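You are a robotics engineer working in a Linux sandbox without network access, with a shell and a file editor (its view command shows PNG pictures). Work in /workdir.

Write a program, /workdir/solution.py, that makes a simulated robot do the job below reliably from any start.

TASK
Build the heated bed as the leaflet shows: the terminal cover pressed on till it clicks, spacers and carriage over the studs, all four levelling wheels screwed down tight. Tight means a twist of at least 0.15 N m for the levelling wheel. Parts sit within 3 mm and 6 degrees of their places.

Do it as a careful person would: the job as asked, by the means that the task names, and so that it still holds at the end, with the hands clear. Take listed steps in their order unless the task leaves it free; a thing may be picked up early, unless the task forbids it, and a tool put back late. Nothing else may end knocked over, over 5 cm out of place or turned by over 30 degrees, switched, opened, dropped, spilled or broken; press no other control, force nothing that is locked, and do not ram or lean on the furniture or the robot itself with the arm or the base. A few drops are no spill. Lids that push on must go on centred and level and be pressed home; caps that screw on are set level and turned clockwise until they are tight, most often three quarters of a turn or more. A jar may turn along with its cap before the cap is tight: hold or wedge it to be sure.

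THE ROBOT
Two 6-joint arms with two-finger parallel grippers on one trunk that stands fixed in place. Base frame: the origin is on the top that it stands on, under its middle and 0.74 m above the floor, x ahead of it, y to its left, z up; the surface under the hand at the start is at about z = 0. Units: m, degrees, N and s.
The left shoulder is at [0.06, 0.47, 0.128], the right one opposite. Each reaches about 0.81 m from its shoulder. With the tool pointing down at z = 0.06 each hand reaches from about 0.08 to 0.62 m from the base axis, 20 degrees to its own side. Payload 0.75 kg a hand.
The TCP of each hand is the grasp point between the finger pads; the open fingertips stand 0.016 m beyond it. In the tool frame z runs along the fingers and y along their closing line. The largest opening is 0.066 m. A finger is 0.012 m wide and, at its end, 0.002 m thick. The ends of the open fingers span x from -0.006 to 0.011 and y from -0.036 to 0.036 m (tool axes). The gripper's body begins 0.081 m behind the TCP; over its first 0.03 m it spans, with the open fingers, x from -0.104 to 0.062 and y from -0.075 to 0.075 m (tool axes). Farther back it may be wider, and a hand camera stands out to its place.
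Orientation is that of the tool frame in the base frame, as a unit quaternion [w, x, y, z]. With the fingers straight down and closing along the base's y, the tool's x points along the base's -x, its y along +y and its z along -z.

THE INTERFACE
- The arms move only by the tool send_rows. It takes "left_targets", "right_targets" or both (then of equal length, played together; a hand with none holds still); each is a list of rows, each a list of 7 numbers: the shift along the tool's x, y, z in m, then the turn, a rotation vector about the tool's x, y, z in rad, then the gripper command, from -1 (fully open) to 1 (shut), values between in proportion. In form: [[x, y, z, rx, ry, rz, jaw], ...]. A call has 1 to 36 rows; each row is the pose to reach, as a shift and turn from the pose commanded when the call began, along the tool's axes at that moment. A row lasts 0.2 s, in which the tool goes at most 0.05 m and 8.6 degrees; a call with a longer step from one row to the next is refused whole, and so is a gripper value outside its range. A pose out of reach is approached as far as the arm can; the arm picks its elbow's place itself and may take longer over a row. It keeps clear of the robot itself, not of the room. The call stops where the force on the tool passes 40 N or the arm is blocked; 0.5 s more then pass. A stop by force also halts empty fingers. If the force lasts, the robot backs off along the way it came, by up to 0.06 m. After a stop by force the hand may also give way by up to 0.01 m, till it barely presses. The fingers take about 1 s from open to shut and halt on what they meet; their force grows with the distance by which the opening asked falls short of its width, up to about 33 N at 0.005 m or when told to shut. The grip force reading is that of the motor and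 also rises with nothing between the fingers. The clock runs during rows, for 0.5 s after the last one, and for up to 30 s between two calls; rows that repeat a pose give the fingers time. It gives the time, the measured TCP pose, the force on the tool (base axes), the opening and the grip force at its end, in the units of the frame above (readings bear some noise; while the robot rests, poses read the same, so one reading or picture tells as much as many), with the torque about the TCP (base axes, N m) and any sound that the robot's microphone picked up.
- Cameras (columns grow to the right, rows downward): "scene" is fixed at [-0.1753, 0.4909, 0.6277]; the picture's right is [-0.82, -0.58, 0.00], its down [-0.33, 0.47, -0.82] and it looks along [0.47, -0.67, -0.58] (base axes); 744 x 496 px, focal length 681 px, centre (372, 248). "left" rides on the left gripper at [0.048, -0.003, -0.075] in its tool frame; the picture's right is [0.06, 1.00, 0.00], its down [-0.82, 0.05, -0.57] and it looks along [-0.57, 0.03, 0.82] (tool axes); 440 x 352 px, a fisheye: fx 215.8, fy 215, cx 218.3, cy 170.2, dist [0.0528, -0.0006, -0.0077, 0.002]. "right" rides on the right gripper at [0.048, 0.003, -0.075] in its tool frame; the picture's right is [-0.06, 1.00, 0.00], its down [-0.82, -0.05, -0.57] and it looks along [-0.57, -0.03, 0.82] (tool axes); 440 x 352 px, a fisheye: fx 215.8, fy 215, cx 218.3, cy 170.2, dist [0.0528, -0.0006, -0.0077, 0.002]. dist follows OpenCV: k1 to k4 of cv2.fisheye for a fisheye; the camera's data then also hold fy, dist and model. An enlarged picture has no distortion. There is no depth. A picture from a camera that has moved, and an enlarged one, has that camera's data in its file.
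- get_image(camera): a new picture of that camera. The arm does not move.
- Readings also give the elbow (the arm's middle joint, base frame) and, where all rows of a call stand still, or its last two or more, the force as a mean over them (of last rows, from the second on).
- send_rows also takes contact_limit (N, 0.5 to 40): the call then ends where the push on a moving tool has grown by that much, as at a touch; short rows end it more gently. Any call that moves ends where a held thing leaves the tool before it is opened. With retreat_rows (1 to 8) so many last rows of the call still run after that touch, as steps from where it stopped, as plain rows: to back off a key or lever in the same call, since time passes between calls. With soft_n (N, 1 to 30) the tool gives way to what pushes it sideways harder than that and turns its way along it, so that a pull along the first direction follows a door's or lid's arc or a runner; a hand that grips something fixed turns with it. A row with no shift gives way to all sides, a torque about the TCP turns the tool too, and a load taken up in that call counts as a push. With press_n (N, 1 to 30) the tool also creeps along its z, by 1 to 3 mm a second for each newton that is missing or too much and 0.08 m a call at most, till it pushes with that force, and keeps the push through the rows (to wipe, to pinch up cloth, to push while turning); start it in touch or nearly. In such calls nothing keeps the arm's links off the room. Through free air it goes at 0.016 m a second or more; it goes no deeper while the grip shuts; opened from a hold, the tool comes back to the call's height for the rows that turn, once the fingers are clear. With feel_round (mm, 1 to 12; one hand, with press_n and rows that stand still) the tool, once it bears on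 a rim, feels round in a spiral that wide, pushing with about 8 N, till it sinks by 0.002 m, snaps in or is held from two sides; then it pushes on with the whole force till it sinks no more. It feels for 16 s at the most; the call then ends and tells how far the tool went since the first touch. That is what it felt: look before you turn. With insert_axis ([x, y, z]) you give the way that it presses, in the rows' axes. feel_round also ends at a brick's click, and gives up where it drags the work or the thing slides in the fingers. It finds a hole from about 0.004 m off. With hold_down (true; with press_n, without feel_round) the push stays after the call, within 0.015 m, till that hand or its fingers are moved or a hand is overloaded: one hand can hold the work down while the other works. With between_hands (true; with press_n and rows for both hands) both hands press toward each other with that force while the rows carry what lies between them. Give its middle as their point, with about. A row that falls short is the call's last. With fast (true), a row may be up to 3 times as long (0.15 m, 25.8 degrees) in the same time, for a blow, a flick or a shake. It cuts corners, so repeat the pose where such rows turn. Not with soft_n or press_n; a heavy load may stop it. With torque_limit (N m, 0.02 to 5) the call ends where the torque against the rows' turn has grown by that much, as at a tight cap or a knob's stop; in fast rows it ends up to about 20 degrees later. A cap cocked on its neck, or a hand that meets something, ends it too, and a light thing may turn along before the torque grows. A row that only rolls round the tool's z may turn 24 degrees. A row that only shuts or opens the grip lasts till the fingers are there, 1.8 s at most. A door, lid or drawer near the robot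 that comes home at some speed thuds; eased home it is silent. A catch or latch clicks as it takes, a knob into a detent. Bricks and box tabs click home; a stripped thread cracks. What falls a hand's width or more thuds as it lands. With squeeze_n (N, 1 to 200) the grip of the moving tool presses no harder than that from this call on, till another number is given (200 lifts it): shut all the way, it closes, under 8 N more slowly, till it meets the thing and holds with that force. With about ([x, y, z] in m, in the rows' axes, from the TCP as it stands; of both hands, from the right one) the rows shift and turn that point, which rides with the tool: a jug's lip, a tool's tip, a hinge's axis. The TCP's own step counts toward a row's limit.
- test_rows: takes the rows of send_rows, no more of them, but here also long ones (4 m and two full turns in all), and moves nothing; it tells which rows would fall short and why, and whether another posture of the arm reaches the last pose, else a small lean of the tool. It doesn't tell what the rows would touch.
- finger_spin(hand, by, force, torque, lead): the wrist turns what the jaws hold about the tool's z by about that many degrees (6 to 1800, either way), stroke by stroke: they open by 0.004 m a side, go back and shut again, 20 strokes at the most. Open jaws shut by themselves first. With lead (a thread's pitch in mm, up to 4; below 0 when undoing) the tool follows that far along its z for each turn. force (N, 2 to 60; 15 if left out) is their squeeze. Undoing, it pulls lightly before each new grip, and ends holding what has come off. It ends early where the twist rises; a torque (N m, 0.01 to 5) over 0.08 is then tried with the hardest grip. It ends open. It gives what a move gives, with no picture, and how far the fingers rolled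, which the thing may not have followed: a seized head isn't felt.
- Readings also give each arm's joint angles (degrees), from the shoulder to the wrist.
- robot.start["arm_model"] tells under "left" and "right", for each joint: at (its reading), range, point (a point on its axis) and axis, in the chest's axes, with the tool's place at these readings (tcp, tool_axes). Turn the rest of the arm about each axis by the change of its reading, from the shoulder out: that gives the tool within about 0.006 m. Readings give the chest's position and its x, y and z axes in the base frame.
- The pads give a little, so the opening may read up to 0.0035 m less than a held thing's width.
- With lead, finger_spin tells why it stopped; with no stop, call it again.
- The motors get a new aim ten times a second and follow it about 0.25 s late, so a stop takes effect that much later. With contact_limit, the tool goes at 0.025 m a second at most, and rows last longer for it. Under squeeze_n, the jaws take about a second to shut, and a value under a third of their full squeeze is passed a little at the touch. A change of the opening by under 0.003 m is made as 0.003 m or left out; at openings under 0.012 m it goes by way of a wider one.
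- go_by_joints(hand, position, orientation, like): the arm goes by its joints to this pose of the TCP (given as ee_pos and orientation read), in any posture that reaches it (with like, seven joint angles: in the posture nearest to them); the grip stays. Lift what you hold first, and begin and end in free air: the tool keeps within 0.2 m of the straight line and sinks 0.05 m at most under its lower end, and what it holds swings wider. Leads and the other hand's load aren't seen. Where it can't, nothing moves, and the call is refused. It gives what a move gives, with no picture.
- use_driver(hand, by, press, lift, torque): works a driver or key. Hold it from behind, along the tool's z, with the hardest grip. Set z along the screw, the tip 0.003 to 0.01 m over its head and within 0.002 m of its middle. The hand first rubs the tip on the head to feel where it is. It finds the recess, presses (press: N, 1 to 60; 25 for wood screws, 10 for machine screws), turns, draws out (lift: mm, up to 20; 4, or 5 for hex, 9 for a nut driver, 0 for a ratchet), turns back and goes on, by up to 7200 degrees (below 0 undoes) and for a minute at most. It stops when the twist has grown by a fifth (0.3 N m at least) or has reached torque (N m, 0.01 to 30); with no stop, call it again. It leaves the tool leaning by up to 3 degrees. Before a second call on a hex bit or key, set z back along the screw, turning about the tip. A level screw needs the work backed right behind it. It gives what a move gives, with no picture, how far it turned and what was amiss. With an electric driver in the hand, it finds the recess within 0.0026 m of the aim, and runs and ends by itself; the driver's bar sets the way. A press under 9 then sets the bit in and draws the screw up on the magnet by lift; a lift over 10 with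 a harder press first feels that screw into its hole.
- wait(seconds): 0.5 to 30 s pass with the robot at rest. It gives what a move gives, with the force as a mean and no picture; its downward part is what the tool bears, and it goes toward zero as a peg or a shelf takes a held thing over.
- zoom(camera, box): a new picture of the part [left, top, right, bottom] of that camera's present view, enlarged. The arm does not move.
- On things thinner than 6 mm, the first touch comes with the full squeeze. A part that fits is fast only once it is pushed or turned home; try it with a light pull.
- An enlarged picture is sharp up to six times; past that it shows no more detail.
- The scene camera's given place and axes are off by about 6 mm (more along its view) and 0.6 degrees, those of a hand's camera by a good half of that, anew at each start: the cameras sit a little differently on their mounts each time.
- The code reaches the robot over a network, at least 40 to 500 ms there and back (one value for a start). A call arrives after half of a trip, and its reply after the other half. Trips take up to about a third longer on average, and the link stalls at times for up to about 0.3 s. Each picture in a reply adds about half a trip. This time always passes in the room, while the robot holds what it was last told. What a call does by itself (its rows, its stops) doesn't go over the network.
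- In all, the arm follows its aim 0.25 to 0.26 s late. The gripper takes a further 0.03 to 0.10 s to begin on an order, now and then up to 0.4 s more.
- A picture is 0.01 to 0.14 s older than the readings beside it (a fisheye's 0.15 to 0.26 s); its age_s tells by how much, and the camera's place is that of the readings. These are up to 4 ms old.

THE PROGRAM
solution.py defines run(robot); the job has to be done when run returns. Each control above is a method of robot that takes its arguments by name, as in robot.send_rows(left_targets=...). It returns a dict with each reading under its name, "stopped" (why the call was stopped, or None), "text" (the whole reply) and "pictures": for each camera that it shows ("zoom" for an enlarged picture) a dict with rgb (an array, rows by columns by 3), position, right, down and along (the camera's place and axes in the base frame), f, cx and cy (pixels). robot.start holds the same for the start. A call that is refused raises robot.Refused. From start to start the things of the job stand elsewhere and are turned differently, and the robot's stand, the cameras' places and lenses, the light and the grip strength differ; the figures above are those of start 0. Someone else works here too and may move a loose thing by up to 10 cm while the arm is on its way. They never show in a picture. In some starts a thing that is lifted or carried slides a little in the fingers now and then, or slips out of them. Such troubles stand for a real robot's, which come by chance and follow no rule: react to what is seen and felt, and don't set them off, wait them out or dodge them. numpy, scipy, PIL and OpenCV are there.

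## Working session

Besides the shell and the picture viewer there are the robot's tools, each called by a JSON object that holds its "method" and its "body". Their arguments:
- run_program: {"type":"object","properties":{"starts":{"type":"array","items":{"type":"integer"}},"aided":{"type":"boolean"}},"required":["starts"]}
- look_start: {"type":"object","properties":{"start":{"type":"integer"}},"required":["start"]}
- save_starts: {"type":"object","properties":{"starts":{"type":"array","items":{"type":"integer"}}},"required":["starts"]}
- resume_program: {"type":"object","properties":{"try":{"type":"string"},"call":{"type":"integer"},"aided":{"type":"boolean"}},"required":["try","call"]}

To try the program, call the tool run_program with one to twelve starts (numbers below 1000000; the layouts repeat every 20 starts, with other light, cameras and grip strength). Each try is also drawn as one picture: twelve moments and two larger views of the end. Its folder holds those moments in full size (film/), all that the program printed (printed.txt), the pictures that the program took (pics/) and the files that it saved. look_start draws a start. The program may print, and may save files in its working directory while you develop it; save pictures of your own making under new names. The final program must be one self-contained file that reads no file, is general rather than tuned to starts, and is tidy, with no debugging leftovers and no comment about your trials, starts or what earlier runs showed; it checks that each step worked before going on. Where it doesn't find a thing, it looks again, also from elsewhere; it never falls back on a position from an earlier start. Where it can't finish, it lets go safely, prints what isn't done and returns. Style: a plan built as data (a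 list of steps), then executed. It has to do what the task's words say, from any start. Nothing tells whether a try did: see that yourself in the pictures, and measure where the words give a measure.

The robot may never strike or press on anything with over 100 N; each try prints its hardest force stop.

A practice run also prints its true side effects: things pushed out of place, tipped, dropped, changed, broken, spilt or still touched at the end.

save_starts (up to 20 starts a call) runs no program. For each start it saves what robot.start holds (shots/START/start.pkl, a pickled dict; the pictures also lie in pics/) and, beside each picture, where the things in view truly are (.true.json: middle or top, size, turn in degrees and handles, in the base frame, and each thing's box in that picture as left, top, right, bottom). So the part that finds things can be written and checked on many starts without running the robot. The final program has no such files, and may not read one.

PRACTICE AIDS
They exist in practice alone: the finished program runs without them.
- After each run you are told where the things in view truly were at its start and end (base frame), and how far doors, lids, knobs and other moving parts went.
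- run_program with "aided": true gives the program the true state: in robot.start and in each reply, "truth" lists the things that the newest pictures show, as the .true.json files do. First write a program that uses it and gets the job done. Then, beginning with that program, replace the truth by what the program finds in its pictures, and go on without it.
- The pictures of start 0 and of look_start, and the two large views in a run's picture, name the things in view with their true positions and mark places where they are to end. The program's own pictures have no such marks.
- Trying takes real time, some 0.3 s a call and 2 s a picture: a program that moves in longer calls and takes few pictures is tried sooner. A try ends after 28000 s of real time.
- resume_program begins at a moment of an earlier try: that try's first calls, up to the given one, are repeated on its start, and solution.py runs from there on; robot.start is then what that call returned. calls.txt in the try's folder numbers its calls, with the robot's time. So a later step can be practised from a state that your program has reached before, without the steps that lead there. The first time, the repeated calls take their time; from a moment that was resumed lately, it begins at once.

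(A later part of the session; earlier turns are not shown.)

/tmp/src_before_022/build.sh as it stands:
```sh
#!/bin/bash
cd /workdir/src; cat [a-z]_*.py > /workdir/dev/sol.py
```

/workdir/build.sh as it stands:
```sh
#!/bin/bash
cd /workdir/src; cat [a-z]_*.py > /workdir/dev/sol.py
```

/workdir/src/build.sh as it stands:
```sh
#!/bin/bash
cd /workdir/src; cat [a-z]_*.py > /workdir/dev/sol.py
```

```bash
cd /workdir && ./build.sh && wc -l dev/sol.py && awk 'length>100' dev/sol.py | head && cat solution.py && sed -n 1,420p dev/sol.py
```

```text
1444 dev/sol.py
import sys; sys.path.insert(0,'/workdir/dev')
from wrap import main, inject
def run(robot):
    inject(int(abs(robot.start['left_ee_pos'][0])*1e4),['cover','spacer over stud 2','spacer over stud 4','carriage','down on stud 2'])
    main(robot)
"""Build the heated bed: terminal cover, four spacers, carriage, four levelling wheels.

Everything is measured with the hand cameras, by fitting the outlines of known shapes to
the edges in a picture.  Lengths are in mm and angles in degrees; a pose is a 4x4 matrix.
"""
from contextlib import suppress
from dataclasses import dataclass
from functools import cache
from itertools import chain, product, takewhile
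from operator import itemgetter

import cv2
import numpy as np
from numpy.linalg import inv, norm
from scipy.ndimage import gaussian_filter1d
from scipy.optimize import least_squares
from scipy.spatial.transform import Rotation


class Setback(Exception):
    """An attempt failed in a way that another attempt may put right."""


# ------------------------------------------------------------------------------ geometry

def frame(x=0.0, y=0.0, z=0.0, rx=0.0, ry=0.0, rz=0.0):
    """The pose with this position and rotation vector."""
    pose = np.eye(4)
    pose[:3, :3] = cv2.Rodrigues(np.radians([rx, ry, rz]))[0]
    pose[:3, 3] = x, y, z
    return pose


def unframe(pose):
    return np.r_[pose[:3, 3], Rotation.from_matrix(pose[:3, :3]).as_rotvec(degrees=True)]


def from_axes(position, axes):
    """The pose at a position whose x, y and z are nearest to the three given axes."""
    u, _, vt = np.linalg.svd(np.transpose(axes))
    pose = frame(*position)
    pose[:3, :3] = u @ vt
    return pose


def apply(pose, points):
    return np.asarray(points) @ pose[:3, :3].T + pose[:3, 3]


def raised(pose, height):
    return frame(z=height) @ pose


def nudged(pose, change):
    """The pose shifted and turned about its own origin, along the outer axes."""
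    result = frame(0, 0, 0, *change[3:]) @ pose
    result[:3, 3] = pose[:3, 3] + change[:3]
    return result


def difference(pose, other):
    """The change that nudges other onto pose."""
    return np.r_[pose[:3, 3] - other[:3, 3], unframe(pose @ inv(other))[3:]]


def tilt(pose):
    return np.degrees(np.arccos(np.clip(pose[2, 2], -1, 1)))


def heading(pose):
    return np.degrees(np.arctan2(pose[1, 0], pose[0, 0]))


def distance(pose, other):
    """How far apart two poses are as seen from above."""
    return norm(pose[:2, 3] - other[:2, 3])


def prism(outline, bottom, top):
    return np.array([(x, y, z) for z in (bottom, top) for x, y in outline], float)


def box(half_x, half_y, bottom, top):
    return prism(list(product((-half_x, half_x), (-half_y, half_y))), bottom, top)


def disc(radius, bottom, top, x=0.0, y=0.0):
    angles = np.radians(np.arange(0, 360, 10))
    return prism(np.c_[x + radius * np.cos(angles), y + radius * np.sin(angles)], bottom, top)


def turned(points, angle):
    return apply(frame(rz=angle), points)


# -------------------------------------------------------------------------------- shapes
# A shape is a list of convex pieces, or of a box's faces.  The bed's origin is the middle of
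# its dark mat, with x toward the terminal; a part's is the middle of what the fingers hold.

MAT_HEIGHT = 13.0
MAT = [box(56, 63, 0, 0)]
STUDS = [(40, 48), (-40, -48), (-40, 48), (40, -48)]
STUD_HEIGHT = 31.0
BOARD = box(125, 270, -MAT_HEIGHT, -3)
FIXTURE = [BOARD, box(58, 65, -3, 0), box(5.5, 10.5, 0, 9) + (46, 0, 0),
           *(box(14, 14, -3, 2) + (1.28 * x, 1.21 * y, 0) for x, y in STUDS),
           *(disc(2.5, 0, STUD_HEIGHT, x, y) for x, y in STUDS)]

TRUNK = [disc(70, 0, 85), disc(30, 0, 400)]   # in the base frame

COVER_BOX = box(9, 14, -6.5, 6.5)
COVER_SHAPE = [COVER_BOX[side * COVER_BOX[:, axis] > 0] for axis in range(3) for side in (1, -1)]
SPACER_SHAPE = [np.r_[disc(7.6, -9, 9), disc(8, -8.6, 8.6)]]
LOBES = np.r_[box(18, 1.2, 0, 0)[:4, :2], box(15.1, 4.05, 0, 0)[:4, :2]]
LOBE_PAIR = np.r_[prism(LOBES, -5, 5), prism(0.972 * LOBES, -5.5, 5.5)]
LOBE = 30   # the angle from one of a wheel's lobes to the next
WHEEL_SHAPE = [turned(LOBE_PAIR, angle) for angle in range(0, 180, LOBE)]
# The carriage's plate is taken as its shiny top face alone, which has the clearest edges.
CARRIAGE_SHAPE = ([box(25.6, 27.8, -7, -7), box(22, 13.5, -7, 4), box(17, 13.5, -10, 7)]
                  + [turned(box(60, 6.2, -7, -7), angle) for angle in (50.2, -50.2)]
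                  + [disc(9.25, -7, -7, x, y) for x, y in STUDS])

FINGER_TIP = np.array([(x, y, 16) for x in (-0.9, 8.9) for y in (-0.15, 1.6)])
FINGER_ROOT = np.array([(x, y, -62) for x in (-28.8, 25.3) for y in (7.6, 34.5)])


def fingers(gap):
    """The two fingers in the tool's frame."""
    finger = np.r_[FINGER_TIP, FINGER_ROOT] + (0, gap / 2, 0)
    return [finger, finger * (1, -1, 1)]


# -------------------------------------------------------------------------------- vision

def redness(rgb):
    return 100 * np.log((rgb[..., 0] + 10) / (rgb[..., 1] + 10))


def shades(rgb):
    return 40 * np.log(rgb + 20)


def darkness(rgb):
    return -rgb.min(axis=2)


class View:
    """A picture with the pose of its camera, and a mask of what stands in the way."""

    def __init__(self, picture, camera):
        self.rgb = picture["rgb"].astype(np.float32)
        self.camera = camera
        self.focal = np.array([picture["f"], picture.get("fy", picture["f"])])
        self.centre = np.array([picture["cx"], picture["cy"]]) - 0.5
        self.lens = picture.get("dist")
        self.hidden = np.zeros(self.rgb.shape[:2], np.uint8)

    def spread(self, angle):
        """How far from the picture's centre, in focal lengths, a ray at this angle lands."""
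        if self.lens is None:
            return np.tan(np.minimum(angle, 1.5))
        return angle * np.polyval([*self.lens[::-1], 1], np.minimum(angle, 1.5) ** 2)

    def project(self, points):
        local = (points - self.camera[:3, 3]) @ self.camera[:3, :3]
        radius = np.hypot(local[..., :1], local[..., 1:2]) + 1e-9
        spread = self.spread(np.arctan2(radius, local[..., 2:]))
        return local[..., :2] / radius * spread * self.focal + self.centre

    def on_plane(self, pixel, height):
        """The point at this height that a pixel shows; None for one near the horizon."""
        offset = (pixel - self.centre) / self.focal
        angles = np.linspace(0, 1.5, 500)
        angle = np.interp(norm(offset), self.spread(angles), angles)
        ray = self.camera[:3, :3] @ np.r_[offset / (norm(offset) + 1e-9) * np.sin(angle),
                                          np.cos(angle)]
        if ray[2] > -0.3:
            return None
        return self.camera[:3, 3] + ray * (height - self.camera[2, 3]) / ray[2]

    def scale(self, point):
        """Pixels per mm at a point."""
        return self.focal[0] / norm(point - self.camera[:3, 3])

    def silhouette(self, shape, pose):
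        mask = np.zeros_like(self.hidden)
        for piece in shape:
            hull = cv2.convexHull(np.int32(self.project(apply(pose, piece)) * 4))
            cv2.fillConvexPoly(mask, hull, 255, shift=2)
        return mask

    def hide(self, shape, pose, margin=1.0):
        size = 2 * int(margin * self.scale(pose[:3, 3]) + 1) + 1
        self.hidden |= cv2.dilate(self.silhouette(shape, pose), np.ones((size, size), np.uint8))

    def shows(self, pixels):
        return sample(255 - self.hidden, pixels[None], cv2.BORDER_CONSTANT)[0] == 255

    def colours(self, points, blur=0.3):
        return sample(cv2.GaussianBlur(self.rgb, (0, 0), blur), self.project(points)[None])[0]

    def overlooks(self, points):
        """Whether the points lie in sight and well below the camera."""
        across = norm((points - self.camera[:3, 3])[:, :2], axis=1)
        return across.max() < 0.9 * self.camera[2, 3] and self.shows(self.project(points)).all()

    def outline(self, shape, pose, spacing=4.0):
        """The visible points of a shape's outline: in its frame, as pixels, and their normals."""
        faceted = len(shape[0]) == 4
        if faceted:
            eye = apply(inv(pose), self.camera[:3, 3])
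            shape = [face for face in shape if (0.6 * eye - face[0]) @ face.mean(axis=0) > 0]
        points, normals = [], []
        for piece in shape:
            pixels = self.project(apply(pose, piece))
            hull = cv2.convexHull(np.float32(pixels), returnPoints=False)[:, 0]
            hull = np.r_[hull, hull[0]]
            sides = np.diff(pixels[hull], axis=0)
            ends = np.r_[0, np.cumsum(norm(sides, axis=1))]
            marks = np.linspace(0, ends[-1], int(min(ends[-1] / spacing, 400)) + 3)[1:-1]
            side = np.searchsorted(ends, marks) - 1
            points.append(np.transpose([np.interp(marks, ends, c) for c in piece[hull].T]))
            normals.append(sides[side, ::-1] * (1, -1) / np.diff(ends)[side, None])
        points, normals = np.vstack(points), np.vstack(normals)
        pixels = self.project(apply(pose, points))
        keep = self.shows(pixels - 2 * normals) & self.shows(pixels + 2 * normals)
        if not faceted:
            keep &= sample(self.silhouette(shape, pose), (pixels + 2 * normals)[None])[0] < 128
        return points[keep], pixels[keep], normals[keep]


def sample(image, pixels, border=cv2.BORDER_REPLICATE):
    return cv2.remap(image, np.float32(pixels), None, cv2.INTER_LINEAR, borderMode=border)


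def find_edges(image, pixels, normals, width):
    """The offset and the strength of the likeliest edge along each normal.

    In one channel an edge is a fall from inside to outside; in colour it is any change.
    """
    step = max(0.5, width / 20)
    count = int(1.5 * width / step) + 4
    offsets = np.arange(-count, count + 1) * step
    across = pixels[:, None] + normals[:, None] * offsets[:, None]
    along = (normals[:, ::-1] * (1, -1))[:, None]
    profile = sum(sample(image, across + along * k) for k in (-1.5, 0, 1.5)) / 3
    slope = gaussian_filter1d(profile, 1.5, axis=1, order=1) / step
    slope = norm(slope, axis=2) if slope.ndim == 3 else -slope
    before, here, after = slope[:, :-2], slope[:, 1:-1], slope[:, 2:]
    merit = here * (here >= before) * (here > after) * np.exp(-(offsets[1:-1] / width) ** 2)
    best = np.arange(len(pixels)), merit.argmax(axis=1)
    before, here, after = before[best], here[best], after[best]
    fine = np.clip((before - after) / np.minimum(before - 2 * here + after, -1e-6) / 2, -1, 1)
    return offsets[1:-1][best[1]] + step * fine, here * (merit[best] > 0)


def fit(view, shape, guess, slack, search, cue, sharpen=True):
    """Fit a shape's outline to a picture; give its pose and the share of it that lies on edges.

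    slack is the guess's uncertainty (six values, as for nudged) and search the distance
    within which edges are sought at first.  The cue is high inside the shape.  To sharpen,
    the last rounds use the plain colours, whose edges are the most exact.
    """
    scale = view.scale(guess[:3, 3])
    cued = cue(view.rgb)
    widths = np.geomspace(max(search * scale, 3), 3, 7)
    rounds = [(cued, width) for width in widths] + [(view.rgb if sharpen else cued, 2.0)] * 2
    prior = np.diag(np.power(slack, -2.0))
    change = np.zeros(6)
    for image, width in rounds:
        points, pixels, normals = view.outline(shape, nudged(guess, change))
        if len(points) < 25:
            return guess, 0.0
        offsets, strength = find_edges(image, pixels, normals, width)
        trust = np.clip(strength / max(np.percentile(strength, 60), 1.5), 0, 1)

        def misses(trial):
            moved = view.project(apply(nudged(guess, trial), points)) - pixels
            return (moved * normals).sum(axis=1) - offsets

        miss = misses(change)
        slopes = np.transpose([misses(change + 0.01 * axis) - miss for axis in np.eye(6)]) / 0.01
        for _ in range(5):
            weight = trust / (1 + (3 * miss / width) ** 2) ** 2 * 400 / len(points) / width ** 2
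            normal_matrix = slopes.T @ (slopes * weight[:, None]) + prior
            step = -np.linalg.solve(normal_matrix, slopes.T @ (weight * miss) + prior @ change)
            change, miss = change + step, miss + slopes @ step
    pose = nudged(guess, change)
    offsets, strength = find_edges(cued, pixels, normals, 5.0)
    return pose, np.mean((abs(offsets) < 1.5 + 0.1 * scale) & (strength > 1.5))


def best_fit(view, shape, guesses, *settings):
    return max((fit(view, shape, guess, *settings) for guess in guesses), key=itemgetter(1))


def edge_directions(image):
    """The direction of the edge at each pixel, as a doubled angle that ignores its sign."""
    gx, gy = (np.atleast_3d(cv2.Sobel(image, cv2.CV_32F, *order)) for order in ((1, 0), (0, 1)))
    field = np.dstack([(gx ** 2 - gy ** 2).sum(axis=2), (2 * gx * gy).sum(axis=2)])
    field /= (gx ** 2 + gy ** 2).sum(axis=2, keepdims=True) + 3
    return cv2.GaussianBlur(field, (0, 0), 1)


def search_flat(view, shape, height):
    """The likeliest poses of a large flat shape, found in the picture as seen from above."""
    cell, reach = 2, 40
    grid = np.moveaxis(np.mgrid[0:620:cell, -420:420:cell], 0, 2)
    top = np.full(grid.shape[:2], height + shape[0][:, 2].max())
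    pixels = view.project(np.dstack([grid, top]))
    field = edge_directions(np.log(sample(view.rgb, pixels) + 20))
    field *= sample(255 - view.hidden, pixels, cv2.BORDER_CONSTANT)[..., None] == 255
    found = []
    for yaw in range(0, 180, 4):
        stencil = np.zeros((2 * reach + 1,) * 2, np.float32)
        for piece in shape:
            corners = np.int32(8 * (turned(piece, yaw)[:, [1, 0]] / cell + reach))
            cv2.fillConvexPoly(stencil, cv2.convexHull(corners), 4, shift=3)
        match = cv2.matchTemplate(field, edge_directions(stencil), cv2.TM_CCORR)
        row, column = np.unravel_index(match.argmax(), match.shape)
        found.append((match.max(), frame(*grid[row + reach, column + reach], height, rz=yaw)))
    return [pose for _, pose in sorted(found, key=itemgetter(0))[-3:]]


# ---------------------------------------------------------------------------------- arms

DOWN = frame(ry=180)
OPEN_GAP = 66.0
TRAVEL_HEIGHT = 100.0
JOINT_MIN = np.array([-170, -60, 15, -80, 15, -168])
JOINT_MAX = np.array([170, 77, 150, 80, 122, 168])
FRICTION_PLAY = np.array([0.35, 0.75, 0.65, 0.35, 0.3, 0.35])
SIDEWAYS = np.array([True, False, False, True, False, True])
WRIST_LIFT = np.array([0, 0, 0, 0, -1.7, 0])
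SINKING_LAG = np.array([0, 0.6, 0.55, 0, -0.25, 0])
APPROACH = ((-2.5, -2.3), (-0.7, -2.1), (1.2, -1.8), (1.2, -1.4), (0, -1), (0, -0.5), (0, 0))
STRAIGHTEST = 12.0   # the least bend of the elbow that is ever asked for
ERROR_SPREAD = np.array([0.7, 0.7, 0.7, 3, 3, 3, 5, 5, 5])


class Arm:
    """One arm and its camera.  Poses are true ones, unless they are called read poses."""

    def __init__(self, robot, side):
        self.robot, self.side, self.reading = robot, side, robot.start
        model = robot.start["arm_model"][side]
        shoulder, elbow, wrist = 1000 * np.array(model["point"])[[1, 3, 5]]
        chest = from_axes(1000 * np.array(robot.start["chest position"]), robot.start["chest axes"])
        self.shoulder = apply(chest, shoulder)
        self.links = np.array([norm(elbow - shoulder), norm(wrist - elbow),
                               norm(1000 * np.array(model["tcp"]) - wrist)])
        self.sign = np.sign(self.shoulder[1])
        self.error, self.calibrated = np.zeros(9), False
        self.aim = self.read_pose()
        self.opening = OPEN_GAP
        self.sense = 0
        self.clicked = False
        self.drag = 0.0
        self.lag = np.array([0, 0.3, 0.3, 0, -0.3, 0])
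        self.fisheye = robot.start["pictures"][side]
        self.mount = inv(self.aim) @ from_axes(
            1000 * np.array(self.fisheye["position"]),
            [self.fisheye[axis] for axis in ("right", "down", "along")])

    def joints(self, pose):
        """Swing, upper arm's lean, elbow's bend and the three wrist angles for a tool pose.

        For a pose that lies too far away, the arm points toward it.
        """
        upper, fore, hand = self.links
        x, y, z = wrist = pose[:3, 3] - hand * pose[:3, 2] - self.shoulder
        cosine = (wrist @ wrist - upper ** 2 - fore ** 2) / (2 * upper * fore)
        bend = np.arccos(np.clip(cosine, -1, np.cos(np.radians(STRAIGHTEST))))
        lean = (np.arctan2(np.hypot(x, y), z)
                - np.arctan2(fore * np.sin(bend), upper + fore * np.cos(bend)))
        swing, lean, bend = np.degrees([np.arctan2(y, x), lean, bend])
        rest = frame(ry=-lean - bend) @ frame(rz=-swing) @ pose
        return np.r_[swing, lean, bend, np.degrees(np.arctan2(rest[1, 2], rest[0, 2])), tilt(rest),
                     np.degrees(np.arctan2(rest[2, 1], -rest[2, 0]))]

    def tool_pose(self, joints):
        upper, fore, hand = self.links
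        return (frame(*self.shoulder, rz=joints[0]) @ frame(ry=joints[1])
                @ frame(z=upper, ry=joints[2]) @ frame(z=fore, rz=joints[3])
                @ frame(ry=joints[4]) @ frame(z=hand, rz=joints[5]))

    def to_true(self, read):
        return frame(*self.error[6:]) @ self.tool_pose(self.joints(read) + self.error[:6])

    def to_read(self, pose):
        return self.tool_pose(self.joints(frame(*-self.error[6:]) @ pose) - self.error[:6])

    def read_pose(self):
        turn = Rotation.from_quat(np.roll(self.reading[f"{self.side}_orientation"], -1))
        return frame(*1000 * np.array(self.reading[f"{self.side}_ee_pos"]),
                     *turn.as_rotvec(degrees=True))

    def pose(self):
        return self.to_true(self.read_pose())

    def gap(self):
        return 1000 * self.reading[f"{self.side}_finger_gap"]

    def force(self):
        return self.reading[f"{self.side}_wrist_force"][2]

    def strain(self, pose, hover=30.0):
        """How awkward it is to work at a pose and just above it; infinite if out of reach."""
        low, high = self.joints(pose), self.joints(raised(pose, hover))
        if any((angles < JOINT_MIN).any() or (angles > JOINT_MAX).any() for angles in (low, high)):
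            return np.inf
        return (max(0, 45 - high[2]) / 7) ** 2 + max(0, abs(low[5]) - 60) / 60 + abs(low[3]) / 40

    def ask(self, control, **arguments):
        try:
            return getattr(self.robot, control)(**arguments)
        except self.robot.Refused as refusal:
            raise Setback(str(refusal)) from refusal

    def send(self, reads, **options):
```

```bash
cd /workdir && sed -n 420,900p dev/sol.py
```

```text
    def send(self, reads, **options):
        """Go through some read poses; tell whether the call ran without being stopped."""
        jaw = float(np.clip(1 - 2 * self.opening / OPEN_GAP, -1, 1))
        reads = [self.tool_pose(self.joints(read)) for read in reads]
        steps = [unframe(inv(self.aim) @ read) for read in reads]
        rows = [[*step[:3] / 1000, *np.radians(step[3:]), jaw] for step in steps]
        self.reading = self.ask("send_rows", **{f"{self.side}_targets": rows}, **options)
        self.aim = reads[-1]
        sounds = self.reading["text"].partition("heard:")[2]
        self.clicked |= "snap" in sounds or "click" in sounds
        if self.reading["stopped"] or "out of reach" in self.reading["text"]:
            self.aim, self.sense = self.read_pose(), 0
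            return False
        return True

    def run_through(self, reads):
        if not self.send(reads):
            raise Setback(self.reading["stopped"] or "a place is out of reach")

    def take_up(self, sense):
        """The aim at which friction is about to let the tool sink (1), rest (0) or rise (-1)."""
        change, self.sense = sense - self.sense, sense
        return self.tool_pose(self.joints(self.aim) + change * SINKING_LAG)

    def set_gap(self, gap, **options):
        self.opening = gap
        self.send([self.take_up(0)] * 3, **options)

    def line(self, start, end, step=30.0):
        """Read poses along a straight line, turning as the joints' ranges allow."""
        first, last = self.joints(start), self.joints(end)
        turn = abs(last - first)
        count = max(norm(end[:3, 3] - start[:3, 3]) / step, (turn.sum() - turn[2]) / 8)
        reads = []
        for share in np.linspace(0, 1, int(count) + 2)[1:]:
            reads.append(self.tool_pose(first + share * (last - first)))
            reads[-1][:3, 3] = start[:3, 3] + share * (end[:3, 3] - start[:3, 3])
        return reads

    def travel(self, pose, gap=None):
        """Go up, across and down to a pose, and on the way open the fingers to a gap."""
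        self.opening = gap or self.opening
        end = self.to_read(pose)
        corners = [self.aim, end]
        if norm(difference(end, self.aim)[[0, 1, 3, 4, 5]]) > 15:
            corners[1:1] = [raised(read, max(0, TRAVEL_HEIGHT - read[2, 3])) for read in corners]
        reads = [read for pair in zip(corners, corners[1:]) for read in self.line(*pair)]
        self.sense = 0
        for first in range(0, len(reads), 20):
            self.run_through(reads[first:first + 20] + reads[first:first + 20][-1:])

    def park(self):
        if self.sign * self.aim[1, 3] < 330:
            self.rise((140 if self.sign * self.aim[1, 3] > 150 else TRAVEL_HEIGHT) - self.aim[2, 3])
            self.travel(frame(280, 360 * self.sign, 250) @ DOWN)

    def rise(self, height):
        if height > 0:
            start = self.take_up(-1)
            self.run_through([start] + self.line(start, raised(start, height), 8))

    def settle(self, pose, tolerance=np.inf):
        """Come down to a pose in free air until the tool rests within a tolerance of it.

        Friction holds each joint back by a fixed amount as long as it comes from the same
        side, so the tool backs off for every approach and aims beyond the pose by that lag.
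        """
        read = self.to_read(pose)
        for attempt in range(7):
            end = self.joints(read) + self.lag
            way = [self.tool_pose(end + FRICTION_PLAY * np.where(SIDEWAYS, side, down)
                                  + WRIST_LIFT * down) for side, down in APPROACH]
            self.run_through(self.line(self.aim, way[0]) + way)
            self.sense = 1
            self.lag += (end - self.joints(self.read_pose()) - self.lag) * (0.6 if attempt else 1)
            miss = difference(read, self.read_pose())
            if max(norm(miss[:2]), abs(miss[2]) / 3) < tolerance * (1 + attempt / 10):
                return

    def lower(self, height, step=3.0):
        """Go straight on down to a height; give how far above it the tool is held up."""
        start = self.take_up(1)
        self.run_through(self.line(start, raised(start, height - self.pose()[2, 3]), step))
        return self.pose()[2, 3] - height

    def shift(self, pose):
        """Aim anew at a pose within a few mm; the tool then presses on nothing that it touches."""
        self.sense = 1 if pose[2, 3] < self.pose()[2, 3] + 1 else -1
        joints = self.joints(self.to_read(pose)) + self.lag + (self.sense - 1) * SINKING_LAG
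        self.send(self.line(self.aim, self.tool_pose(joints)))

    def wiggle(self):
        """Rock the joints so that friction lets the tool yield to what guides it."""
        rest = self.joints(self.aim)
        sizes = np.linspace(1.5, 0.6, 12) * np.tile((1, 1, -1, -1), 3)
        sways = np.outer(sizes, FRICTION_PLAY * (1, 0.5, -0.5, 1, 1, 1))
        self.run_through([self.tool_pose(rest + sway) for sway in sways] + [self.aim])

    def slide_down(self, height):
        """Go down to about a height, wiggling if something catches; tell whether it got there."""
        if self.lower(height) > 6:
            self.wiggle()
        return self.pose()[2, 3] < height + 6

    def press(self, force):
        """Push down ever harder until something clicks or a force is reached; then ease off."""
        start = self.aim
        while not self.clicked and self.force() < force and start[2, 3] - self.aim[2, 3] < 70:
            self.run_through(self.line(self.aim, raised(self.aim, -4), 2))
        self.run_through(self.line(self.aim, start, 10))
        self.sense = 0

    def roll(self, turn, sense=0):
        """Roll the last joint; give the torque about the vertical that it then bears."""
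        start = self.take_up(sense)
        parts = np.linspace(0, turn, int(abs(turn) / 23) + 2)
        self.run_through([start @ frame(rz=part) for part in parts])
        return self.reading[f"{self.side}_torque"][2]

    def feel_drag(self):
        """Measure the last joint's own friction, in free air."""
        self.roll(-80)
        self.drag = np.mean([self.roll(10) for _ in range(12)])

    def viewpoint(self, target, reach, yaw=0.0, sight=19.0):
        """A pose from which the camera looks down at a point from this far away."""
        x, y = (target - self.shoulder)[:2]
        ahead = self.mount[:3, 3] + reach * frame(ry=-sight)[:3, 2]
        for lean in (0, 10, 20, 30, 40):
            pose = (frame(*target, rz=np.degrees(np.arctan2(y, x))) @ frame(ry=-lean)
                    @ frame(rz=yaw) @ DOWN @ frame(*-ahead))
            if self.strain(pose, 0) < 12:
                return pose
        return None

    def look(self, points=None, tool=None):
        """A whole picture, or one enlarged round some points, given where the tool is."""
        tool = self.pose() if tool is None else tool
        if points is None:
            picture = self.ask("get_image", camera=self.side)["pictures"][self.side]
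        else:
            pixels = View(self.fisheye, tool @ self.mount).project(points)
            size = np.array(self.fisheye["rgb"].shape[1::-1])
            low = np.clip(pixels.min(axis=0), 0, size - 60)
            high = np.clip(pixels.max(axis=0), low + 60, size)
            reply = self.ask("zoom", camera=self.side, box=[int(n) for n in (*low, *high)])
            picture = reply["pictures"]["zoom"]
        view = View(picture, tool @ self.mount)
        view.hide(fingers(self.gap()), tool)
        return view

    def find_mount(self):
        """Find where the camera sits on the hand, from the fingertips against the table."""
        for x, y in ((130, 140), (140, 240), (150, 60), (280, 200)):
            self.travel(frame(x, y * self.sign, 120) @ DOWN)
            view = self.look(box(20, 50, 16, 16) + (4, 0, 0), np.eye(4))
            view.hidden[:] = 0
            pose, score = best_fit(view, fingers(self.gap()), [frame(x) for x in (0, -6, 6)],
                                   (8, 3, 8, 0.2, 0.2, 0.3), 8, darkness)
            if score > 0.8:
                self.mount = inv(pose) @ self.mount
                return
        raise Setback(f"the {self.side} camera does not show the fingertips")


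# --------------------------------------------------------------------------------- parts

@dataclass(eq=False)
class Kind:
    name: str
    count: int
    shape: list
    cue: object      # the measure of colour in which its edges stand out
    half: tuple      # half the size of what the fingers hold
    is_round: bool
    tipped: tuple    # the turns that lay it on a side
    grasp: tuple     # where its middle is held, in the tool's frame
    squeeze: float   # N
    steepest: float  # how far the tool may lean when it puts the part on


COVER = Kind("terminal cover", 1, COVER_SHAPE, shades, half=(9, 14, 6.5), is_round=False,
             tipped=(frame(ry=90), frame(rx=90)), grasp=(3, 0, 13), squeeze=40, steepest=24)
SPACER = Kind("spacer", 4, SPACER_SHAPE, redness, half=(8, 8, 9), is_round=True,
              tipped=(frame(ry=90),), grasp=(3, 0, 13), squeeze=12, steepest=24)
CARRIAGE = Kind("carriage", 1, CARRIAGE_SHAPE, shades, half=(22, 13.5, 7), is_round=False,
                tipped=(), grasp=(4, 0, 13), squeeze=40, steepest=30)
WHEEL = Kind("levelling wheel", 4, WHEEL_SHAPE, redness, half=(18, 18, 5.5), is_round=True,
             tipped=(), grasp=(0, 0, 13), squeeze=40, steepest=4)


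@dataclass(eq=False)
class Part:
    kind: Kind
    pose: np.ndarray

    def corners(self):
        return apply(self.pose, np.vstack(self.kind.shape))

    def surroundings(self, margin):
        """Points that enclose the part with a margin."""
        return (self.corners()[:, None] + box(margin, margin, -margin, margin)).reshape(-1, 3)

    def rested(self, ground):
        return Part(self.kind, raised(self.pose, ground - self.corners()[:, 2].min()))


def level(bed, like):
    """The bed's pose made level and of the right height, facing the same way as another."""
    about_face = 180 if bed[:3, 0] @ like[:3, 0] < 0 else 0
    return frame(*bed[:2, 3], MAT_HEIGHT, rz=heading(bed) + about_face)


def fit_bed(view, bed, parts, slack=(3, 3, 1.5, 0.4, 0.4, 1)):
    """Fit the rim of the bed's mat, as far as it shows past these parts on it."""
    hand = view.hidden
    for searches in ((8, 4), (3,)):
        view.hidden = hand.copy()
        for part in parts:
            view.hide(part.kind.shape, bed @ part.pose, 2)
        bed, score = max((fit(view, MAT, bed, slack, search, darkness, False)
                          for search in searches), key=itemgetter(1))
    view.hidden = hand
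    return bed, score


def find_bed(view, known=None, parts=()):
    """The bed's pose if a picture shows enough of it; the pale terminal marks its x."""
    guesses = [guess @ frame(rz=turn) for guess in search_flat(view, MAT, MAT_HEIGHT)
               for turn in (0, 90)]
    if known is not None:
        guesses = [known, *(level(guess, known) for guess in guesses
                            if abs(guess[:3, 0] @ known[:3, 0]) > 0.8)]
    pose, score = max((fit_bed(view, guess, parts, (5, 5, 10, 3, 3, 4)) for guess in guesses),
                      key=itemgetter(1))
    corners = view.shows(view.project(apply(pose, MAT[0][:4])))
    if score < 0.85 or corners.sum() < (4 if known is None else 3):
        return None
    if known is None:
        terminal = box(2, 8, 9, 9) + (46, 0, 0)
        known = max((pose, pose @ frame(rz=180)),
                    key=lambda bed: view.colours(apply(bed, terminal)).mean())
    return level(pose, known)


def fit_carriage(view):
    """The carriage's likeliest pose and its score: on the table, or else high up or aslant."""
    best = None, 0.0
    for height in (20, 35, 50):
        guesses = search_flat(view, CARRIAGE_SHAPE, height)
        flat = best_fit(view, CARRIAGE_SHAPE, guesses, (5, 5, 5, 1, 1, 4), 6, shades)
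        pose, score = best_fit(view, CARRIAGE_SHAPE, guesses, (10, 10, 12, 15, 15, 6), 10, shades)
        best = max(best, flat, (pose, score - 0.05), key=itemgetter(1))
        if best[1] > 0.85:
            break
    return best


def coloured_blobs(view, wood):
    """The kind, the middle and the size of each green, orange or red patch, in pixels."""
    rgb = cv2.GaussianBlur(view.rgb, (0, 0), 0.7)
    red, green, blue = np.moveaxis(rgb, 2, 0)
    hue = (green - blue) / np.maximum(red - blue, 1)
    greenish = (redness(rgb) < wood - 34) & (green > 1.15 * blue) & (green > 25)
    reddish = (redness(rgb) > wood + 25) & (red > 30)
    for mask in (greenish, reddish):
        opened = cv2.morphologyEx(np.uint8(mask & (view.hidden == 0)), cv2.MORPH_OPEN,
                                  np.ones((3, 3), np.uint8))
        count, labels, stats, middles = cv2.connectedComponentsWithStats(opened)
        for label in sorted(range(1, count), key=lambda n: -stats[n, cv2.CC_STAT_AREA]):
            is_orange = np.median(hue[labels == label]) > 0.27
            kind = COVER if mask is greenish else SPACER if is_orange else WHEEL
            yield kind, middles[label], stats[label, cv2.CC_STAT_AREA]


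def find_coloured_parts(view, bed):
    """The covers, spacers and wheels below a camera, each with whether it shows whole."""
    board = apply(bed, np.mgrid[-110:110:8, -260:260:8, -3:-2].reshape(3, -1).T)
    colours = view.colours(board[view.shows(view.project(board))])
    wood = np.median(redness(colours[colours[:, 0] >= np.median(colours[:, 0])]))
    for kind, pixel, area in coloured_blobs(view, wood):
        point = view.on_plane(pixel, MAT_HEIGHT)
        if point is None:
            continue
        x, y, _ = apply(inv(bed), point)
        ground = MAT_HEIGHT + BOARD[:, 2].max() if (abs(np.r_[x, y]) < BOARD[-1, :2]).all() else 0
        point = view.on_plane(pixel, ground + 1.2 * kind.half[2])
        size = area / view.scale(point) ** 2 / (np.pi * kind.half[0] * kind.half[1])
        if (0.4 < size < 5 and point[0] > 70 and x < 150 and abs(y) < 350
                and view.overlooks(point[None])):
            yield Part(kind, frame(*point)), size > 0.75


def fit_loose(view, part):
    """The pose and the score of a small part that lies about there, whichever way up."""
    kind = part.kind
    fits = [fit(view, kind.shape, frame(*part.pose[:3, 3], rz=yaw) @ turn,
                (5, 5, 4, 0.7, 0.7, 20), 4, kind.cue)
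            for turn in (np.eye(4), *kind.tipped) for yaw in range(0, 180, 20)]
    flat = max(fits, key=itemgetter(1))
    if flat[1] > 0.9:
        return flat
    leaning = best_fit(view, kind.shape, [pose for pose, _ in fits], (5, 5, 4, 25, 25, 25), 3,
                       kind.cue)
    return leaning if leaning[1] > flat[1] + 0.1 else flat


def hollow_down(view, pose):
    """A cover's pose with z toward its closed top, from the broad face that a picture shows."""
    if apply(inv(pose), view.camera[:3, 3])[2] < 0:
        pose = pose @ frame(ry=180)
    steps = np.linspace(-1, 1, 15)
    square = np.array([(u, v, 1) for s in steps for u, v in ((s, 1), (s, -1), (1, s), (-1, s))])
    rim, inside = (shades(view.colours(apply(pose, square * size), blur=1.5))
                   for size in ((8.1, 13.1, 6.5), (5, 10, 6.5)))
    is_hollow = np.median(abs(rim - inside)[:, 1]) > 6
    return pose @ frame(ry=180) if is_hollow else pose


# ------------------------------------------------------------------------------ planning

FINGER_ROOM = 14.0   # how much wider than a part the fingers open
DETOUR_COST = 9.0    # of putting a part down on the way, against the costs of awkward grips
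LEANS = (0, -10, 10, -20, 20, -28, 28, -35, 35)


@cache
def hand_points(width):
    """Points on the fingers, both open and shut on a part, and under the gripper and its camera."""
    shares = np.linspace(0, 1, 14)[:, None, None] ** 1.6
    corners = FINGER_TIP + shares * (FINGER_ROOT - FINGER_TIP)
    finger = np.vstack([(1 - s) * corners[:, :2] + s * corners[:, 2:]
                        for s in np.linspace(0, 1, 5)]).reshape(-1, 3)
    pair = [(finger + (0, gap / 2, 0)) * (1, side, 1)
            for gap in (width, width + FINGER_ROOM) for side in (-1, 1)]
    body = np.mgrid[-104:62:18j, -75:75:16j, -81:-81:1j].reshape(3, -1).T
    camera = np.mgrid[50:70:3j, -24:24:6j, -60:-60:1j].reshape(3, -1).T
    return np.vstack([*pair, body, camera])


class Terrain:
    """The heights of the things on the table, on a grid of 1 mm."""

    CORNER, SIZE = np.array([-100, -600]), np.array([900, 1200])

    def __init__(self, bed, parts):
        self.bed = bed
        solids = (TRUNK + [apply(bed, piece) for piece in FIXTURE]
                  + [apply(part.pose, piece) for part in parts for piece in part.kind.shape])
        heights = np.zeros(self.SIZE, np.float32)
        for solid in sorted(solids, key=lambda points: points[:, 2].max()):
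            cv2.fillConvexPoly(heights, cv2.convexHull(self.cells(solid)[:, ::-1].copy()),
                               solid[:, 2].max())
        self.grown = {margin: cv2.dilate(heights, cv2.getStructuringElement(
            cv2.MORPH_ELLIPSE, (2 * margin + 1,) * 2)) for margin in (0, 1, 4, 8)}

    def cells(self, points):
        return np.int32(np.clip(np.round(points[..., :2] - self.CORNER), 0, self.SIZE - 1))

    def height(self, points, margin=0):
        cells = self.cells(points)
        return self.grown[margin][cells[..., 0], cells[..., 1]]

    def headroom(self, points, margin=1):
        return (points[:, 2] - self.height(points, margin)).min()

    def risk(self, hand):
        """How close the hand comes to things, to the leaflet and to what is beside the board."""
        if self.headroom(hand) < -1:
            return np.inf
        x, y, z = apply(inv(self.bed), hand).T
        leaflet = max(0, (x - 145 - 0.5 * (z + MAT_HEIGHT)).max())
        beside = max(0, np.minimum(abs(y) - 320, 130 - z).max())
        close = sum(cost for margin, cost in ((1, 5), (4, 2), (8, 1))
                    if self.headroom(hand, margin) < 1)
        return close + leaflet / 4 + beside / 20

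    def free_spots(self, radius):
        """Level places, in the middle of the table and round the bed, where a part has room."""
        spots = np.mgrid[130:440:12, -200:200:12].reshape(2, -1).T
        level = np.uint8(cv2.morphologyEx(self.grown[0], cv2.MORPH_GRADIENT, np.ones((3, 3))) == 0)
        room = cv2.distanceTransform(level, cv2.DIST_L2, 5)[tuple(self.cells(spots).T)] - radius
        ground = self.height(spots)
        usable = (room > 6) & (ground < MAT_HEIGHT - 1)
        return np.c_[spots, ground][usable], room[usable]


@dataclass
class Grip:
    arm: Arm
    closing: np.ndarray   # the fingers' closing line in the part's frame
    lean: float           # the tool's lean about that line
    cost: float = 0.0

    def width(self, kind):
        return 2 * (kind.half[0] if kind.is_round else abs(self.closing) @ kind.half)

    def tool(self, part, terrain):
        """The tool's pose, lifted as far as the fingertips need; and that lift."""
        closing = part.pose[:3, :3] @ self.closing
        down = np.array([0, 0, -1]) + closing[2] * closing
        pose = from_axes(part.pose[:3, 3], [np.cross(closing, down), closing, down])
        pose = pose @ frame(ry=self.lean) @ inv(frame(*part.kind.grasp))
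        floating = np.clip(terrain.headroom(part.corners(), 0), -3, 3)
        hand = apply(pose, hand_points(self.width(part.kind)))
        lift = max(0, 2.2 + floating - terrain.headroom(hand))
        return raised(pose, lift), lift


def above(part, tool, width):
    """The tool's pose raised until the fingertips just clear the part's top."""
    tips = apply(tool, hand_points(width))[:, 2].min()
    return raised(tool, part.corners()[:, 2].max() + 4 - tips)


def closing_lines(part):
    axis = part.pose[:3, 2]
    if not part.kind.is_round:
        lines = [sign * line for line in np.eye(3)[:2] for sign in (1, -1)]
        return [line for line in lines if abs(part.pose[2, :3] @ line) < 0.4]
    if abs(axis[2]) > 0.97:
        return [frame(rz=yaw)[:3, 0] for yaw in range(0, 360, 15)]
    across = np.cross(axis, (0, 0, 1)) @ part.pose[:3, :3]
    return [sign * across / norm(across) for sign in (1, -1)]


def possible_grips(arms, part, terrain):
    """The ways to take a part, best first, each with where it puts the part in the hand."""
    grips = []
    above_middle = part.corners()[:, 2].max() - part.pose[2, 3]
    for closing, lean in product(closing_lines(part), LEANS):
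        grip = Grip(None, closing, lean)
        tool, lift = grip.tool(part, terrain)
        if lift > above_middle:
            continue
        hand = apply(tool, hand_points(grip.width(part.kind)))
        cost = terrain.risk(hand) + lift / 2 + abs(lean) / 12
        for arm in arms:
            grips.append((Grip(arm, closing, lean, cost + arm.strain(tool)),
                          right_way_up(part.kind, inv(tool) @ part.pose)))
    return sorted((g for g in grips if g[0].cost < np.inf), key=lambda g: g[0].cost)


def right_way_up(kind, held):
    """A spacer is the same either way up: take the end toward the hand as its top."""
    return held @ frame(rx=180) if kind is SPACER and held[2, 2] > 0 else held


def best_seating(arm, step, held, width, terrain):
    """The cost of putting a held part on its seat, and the seat as turned for that."""
    options = [(np.inf, None)]
    lean = 180 - tilt(held)
    if lean < step.kind.steepest:
        for yaw in range(0, 360, 15 if step.kind.is_round else 180):
            seat = frame(*step.seat, rz=yaw)
            tool = terrain.bed @ seat @ inv(held)
            cost = arm.strain(tool, step.entry + 15) + lean / 12
            if cost < np.inf:
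                in_view = apply(tool, (30, 0, 0))[:2] - terrain.bed[:2, 3]
                options.append((cost + terrain.risk(apply(tool, hand_points(width)))
                                + norm(in_view) / 20, seat))
    return min(options, key=itemgetter(0))


def best_setting(arm, finisher, kind, held, width, terrain):
    """The cost and the tool's pose for putting a held part down as upright as can be,
    within easy reach of the arm that is to fit it."""
    radius = norm(np.vstack(kind.shape)[:, :2], axis=1).max()
    spots, room = terrain.free_spots(radius)
    stretch = [np.maximum(0, norm((spots - user.shoulder)[:, :2], axis=1) - 520)
               for user in (arm, finisher)]
    costs = np.maximum(0, 45 - room) / 6 + stretch[0] / 25 + stretch[1] / 10
    upright = np.degrees(np.arctan2(held[0, 2], -held[2, 2]))
    leans = {float(np.clip(upright, -limit, limit)) for limit in (35, 28, 20)}
    options = [(np.inf, None)]
    for index, yaw, lean in product(np.argsort(costs)[:12:2], range(0, 360, 30), leans):
        part = Part(kind, frame(*spots[index], rz=yaw) @ DOWN @ frame(ry=lean) @ held)
        part.pose[:2, 3] = spots[index, :2]
        tool = part.rested(spots[index, 2]).pose @ inv(held)
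        cost = costs[index] + arm.strain(tool) + tilt(part.pose) / 2
        if cost < min(options, key=itemgetter(0))[0]:
```

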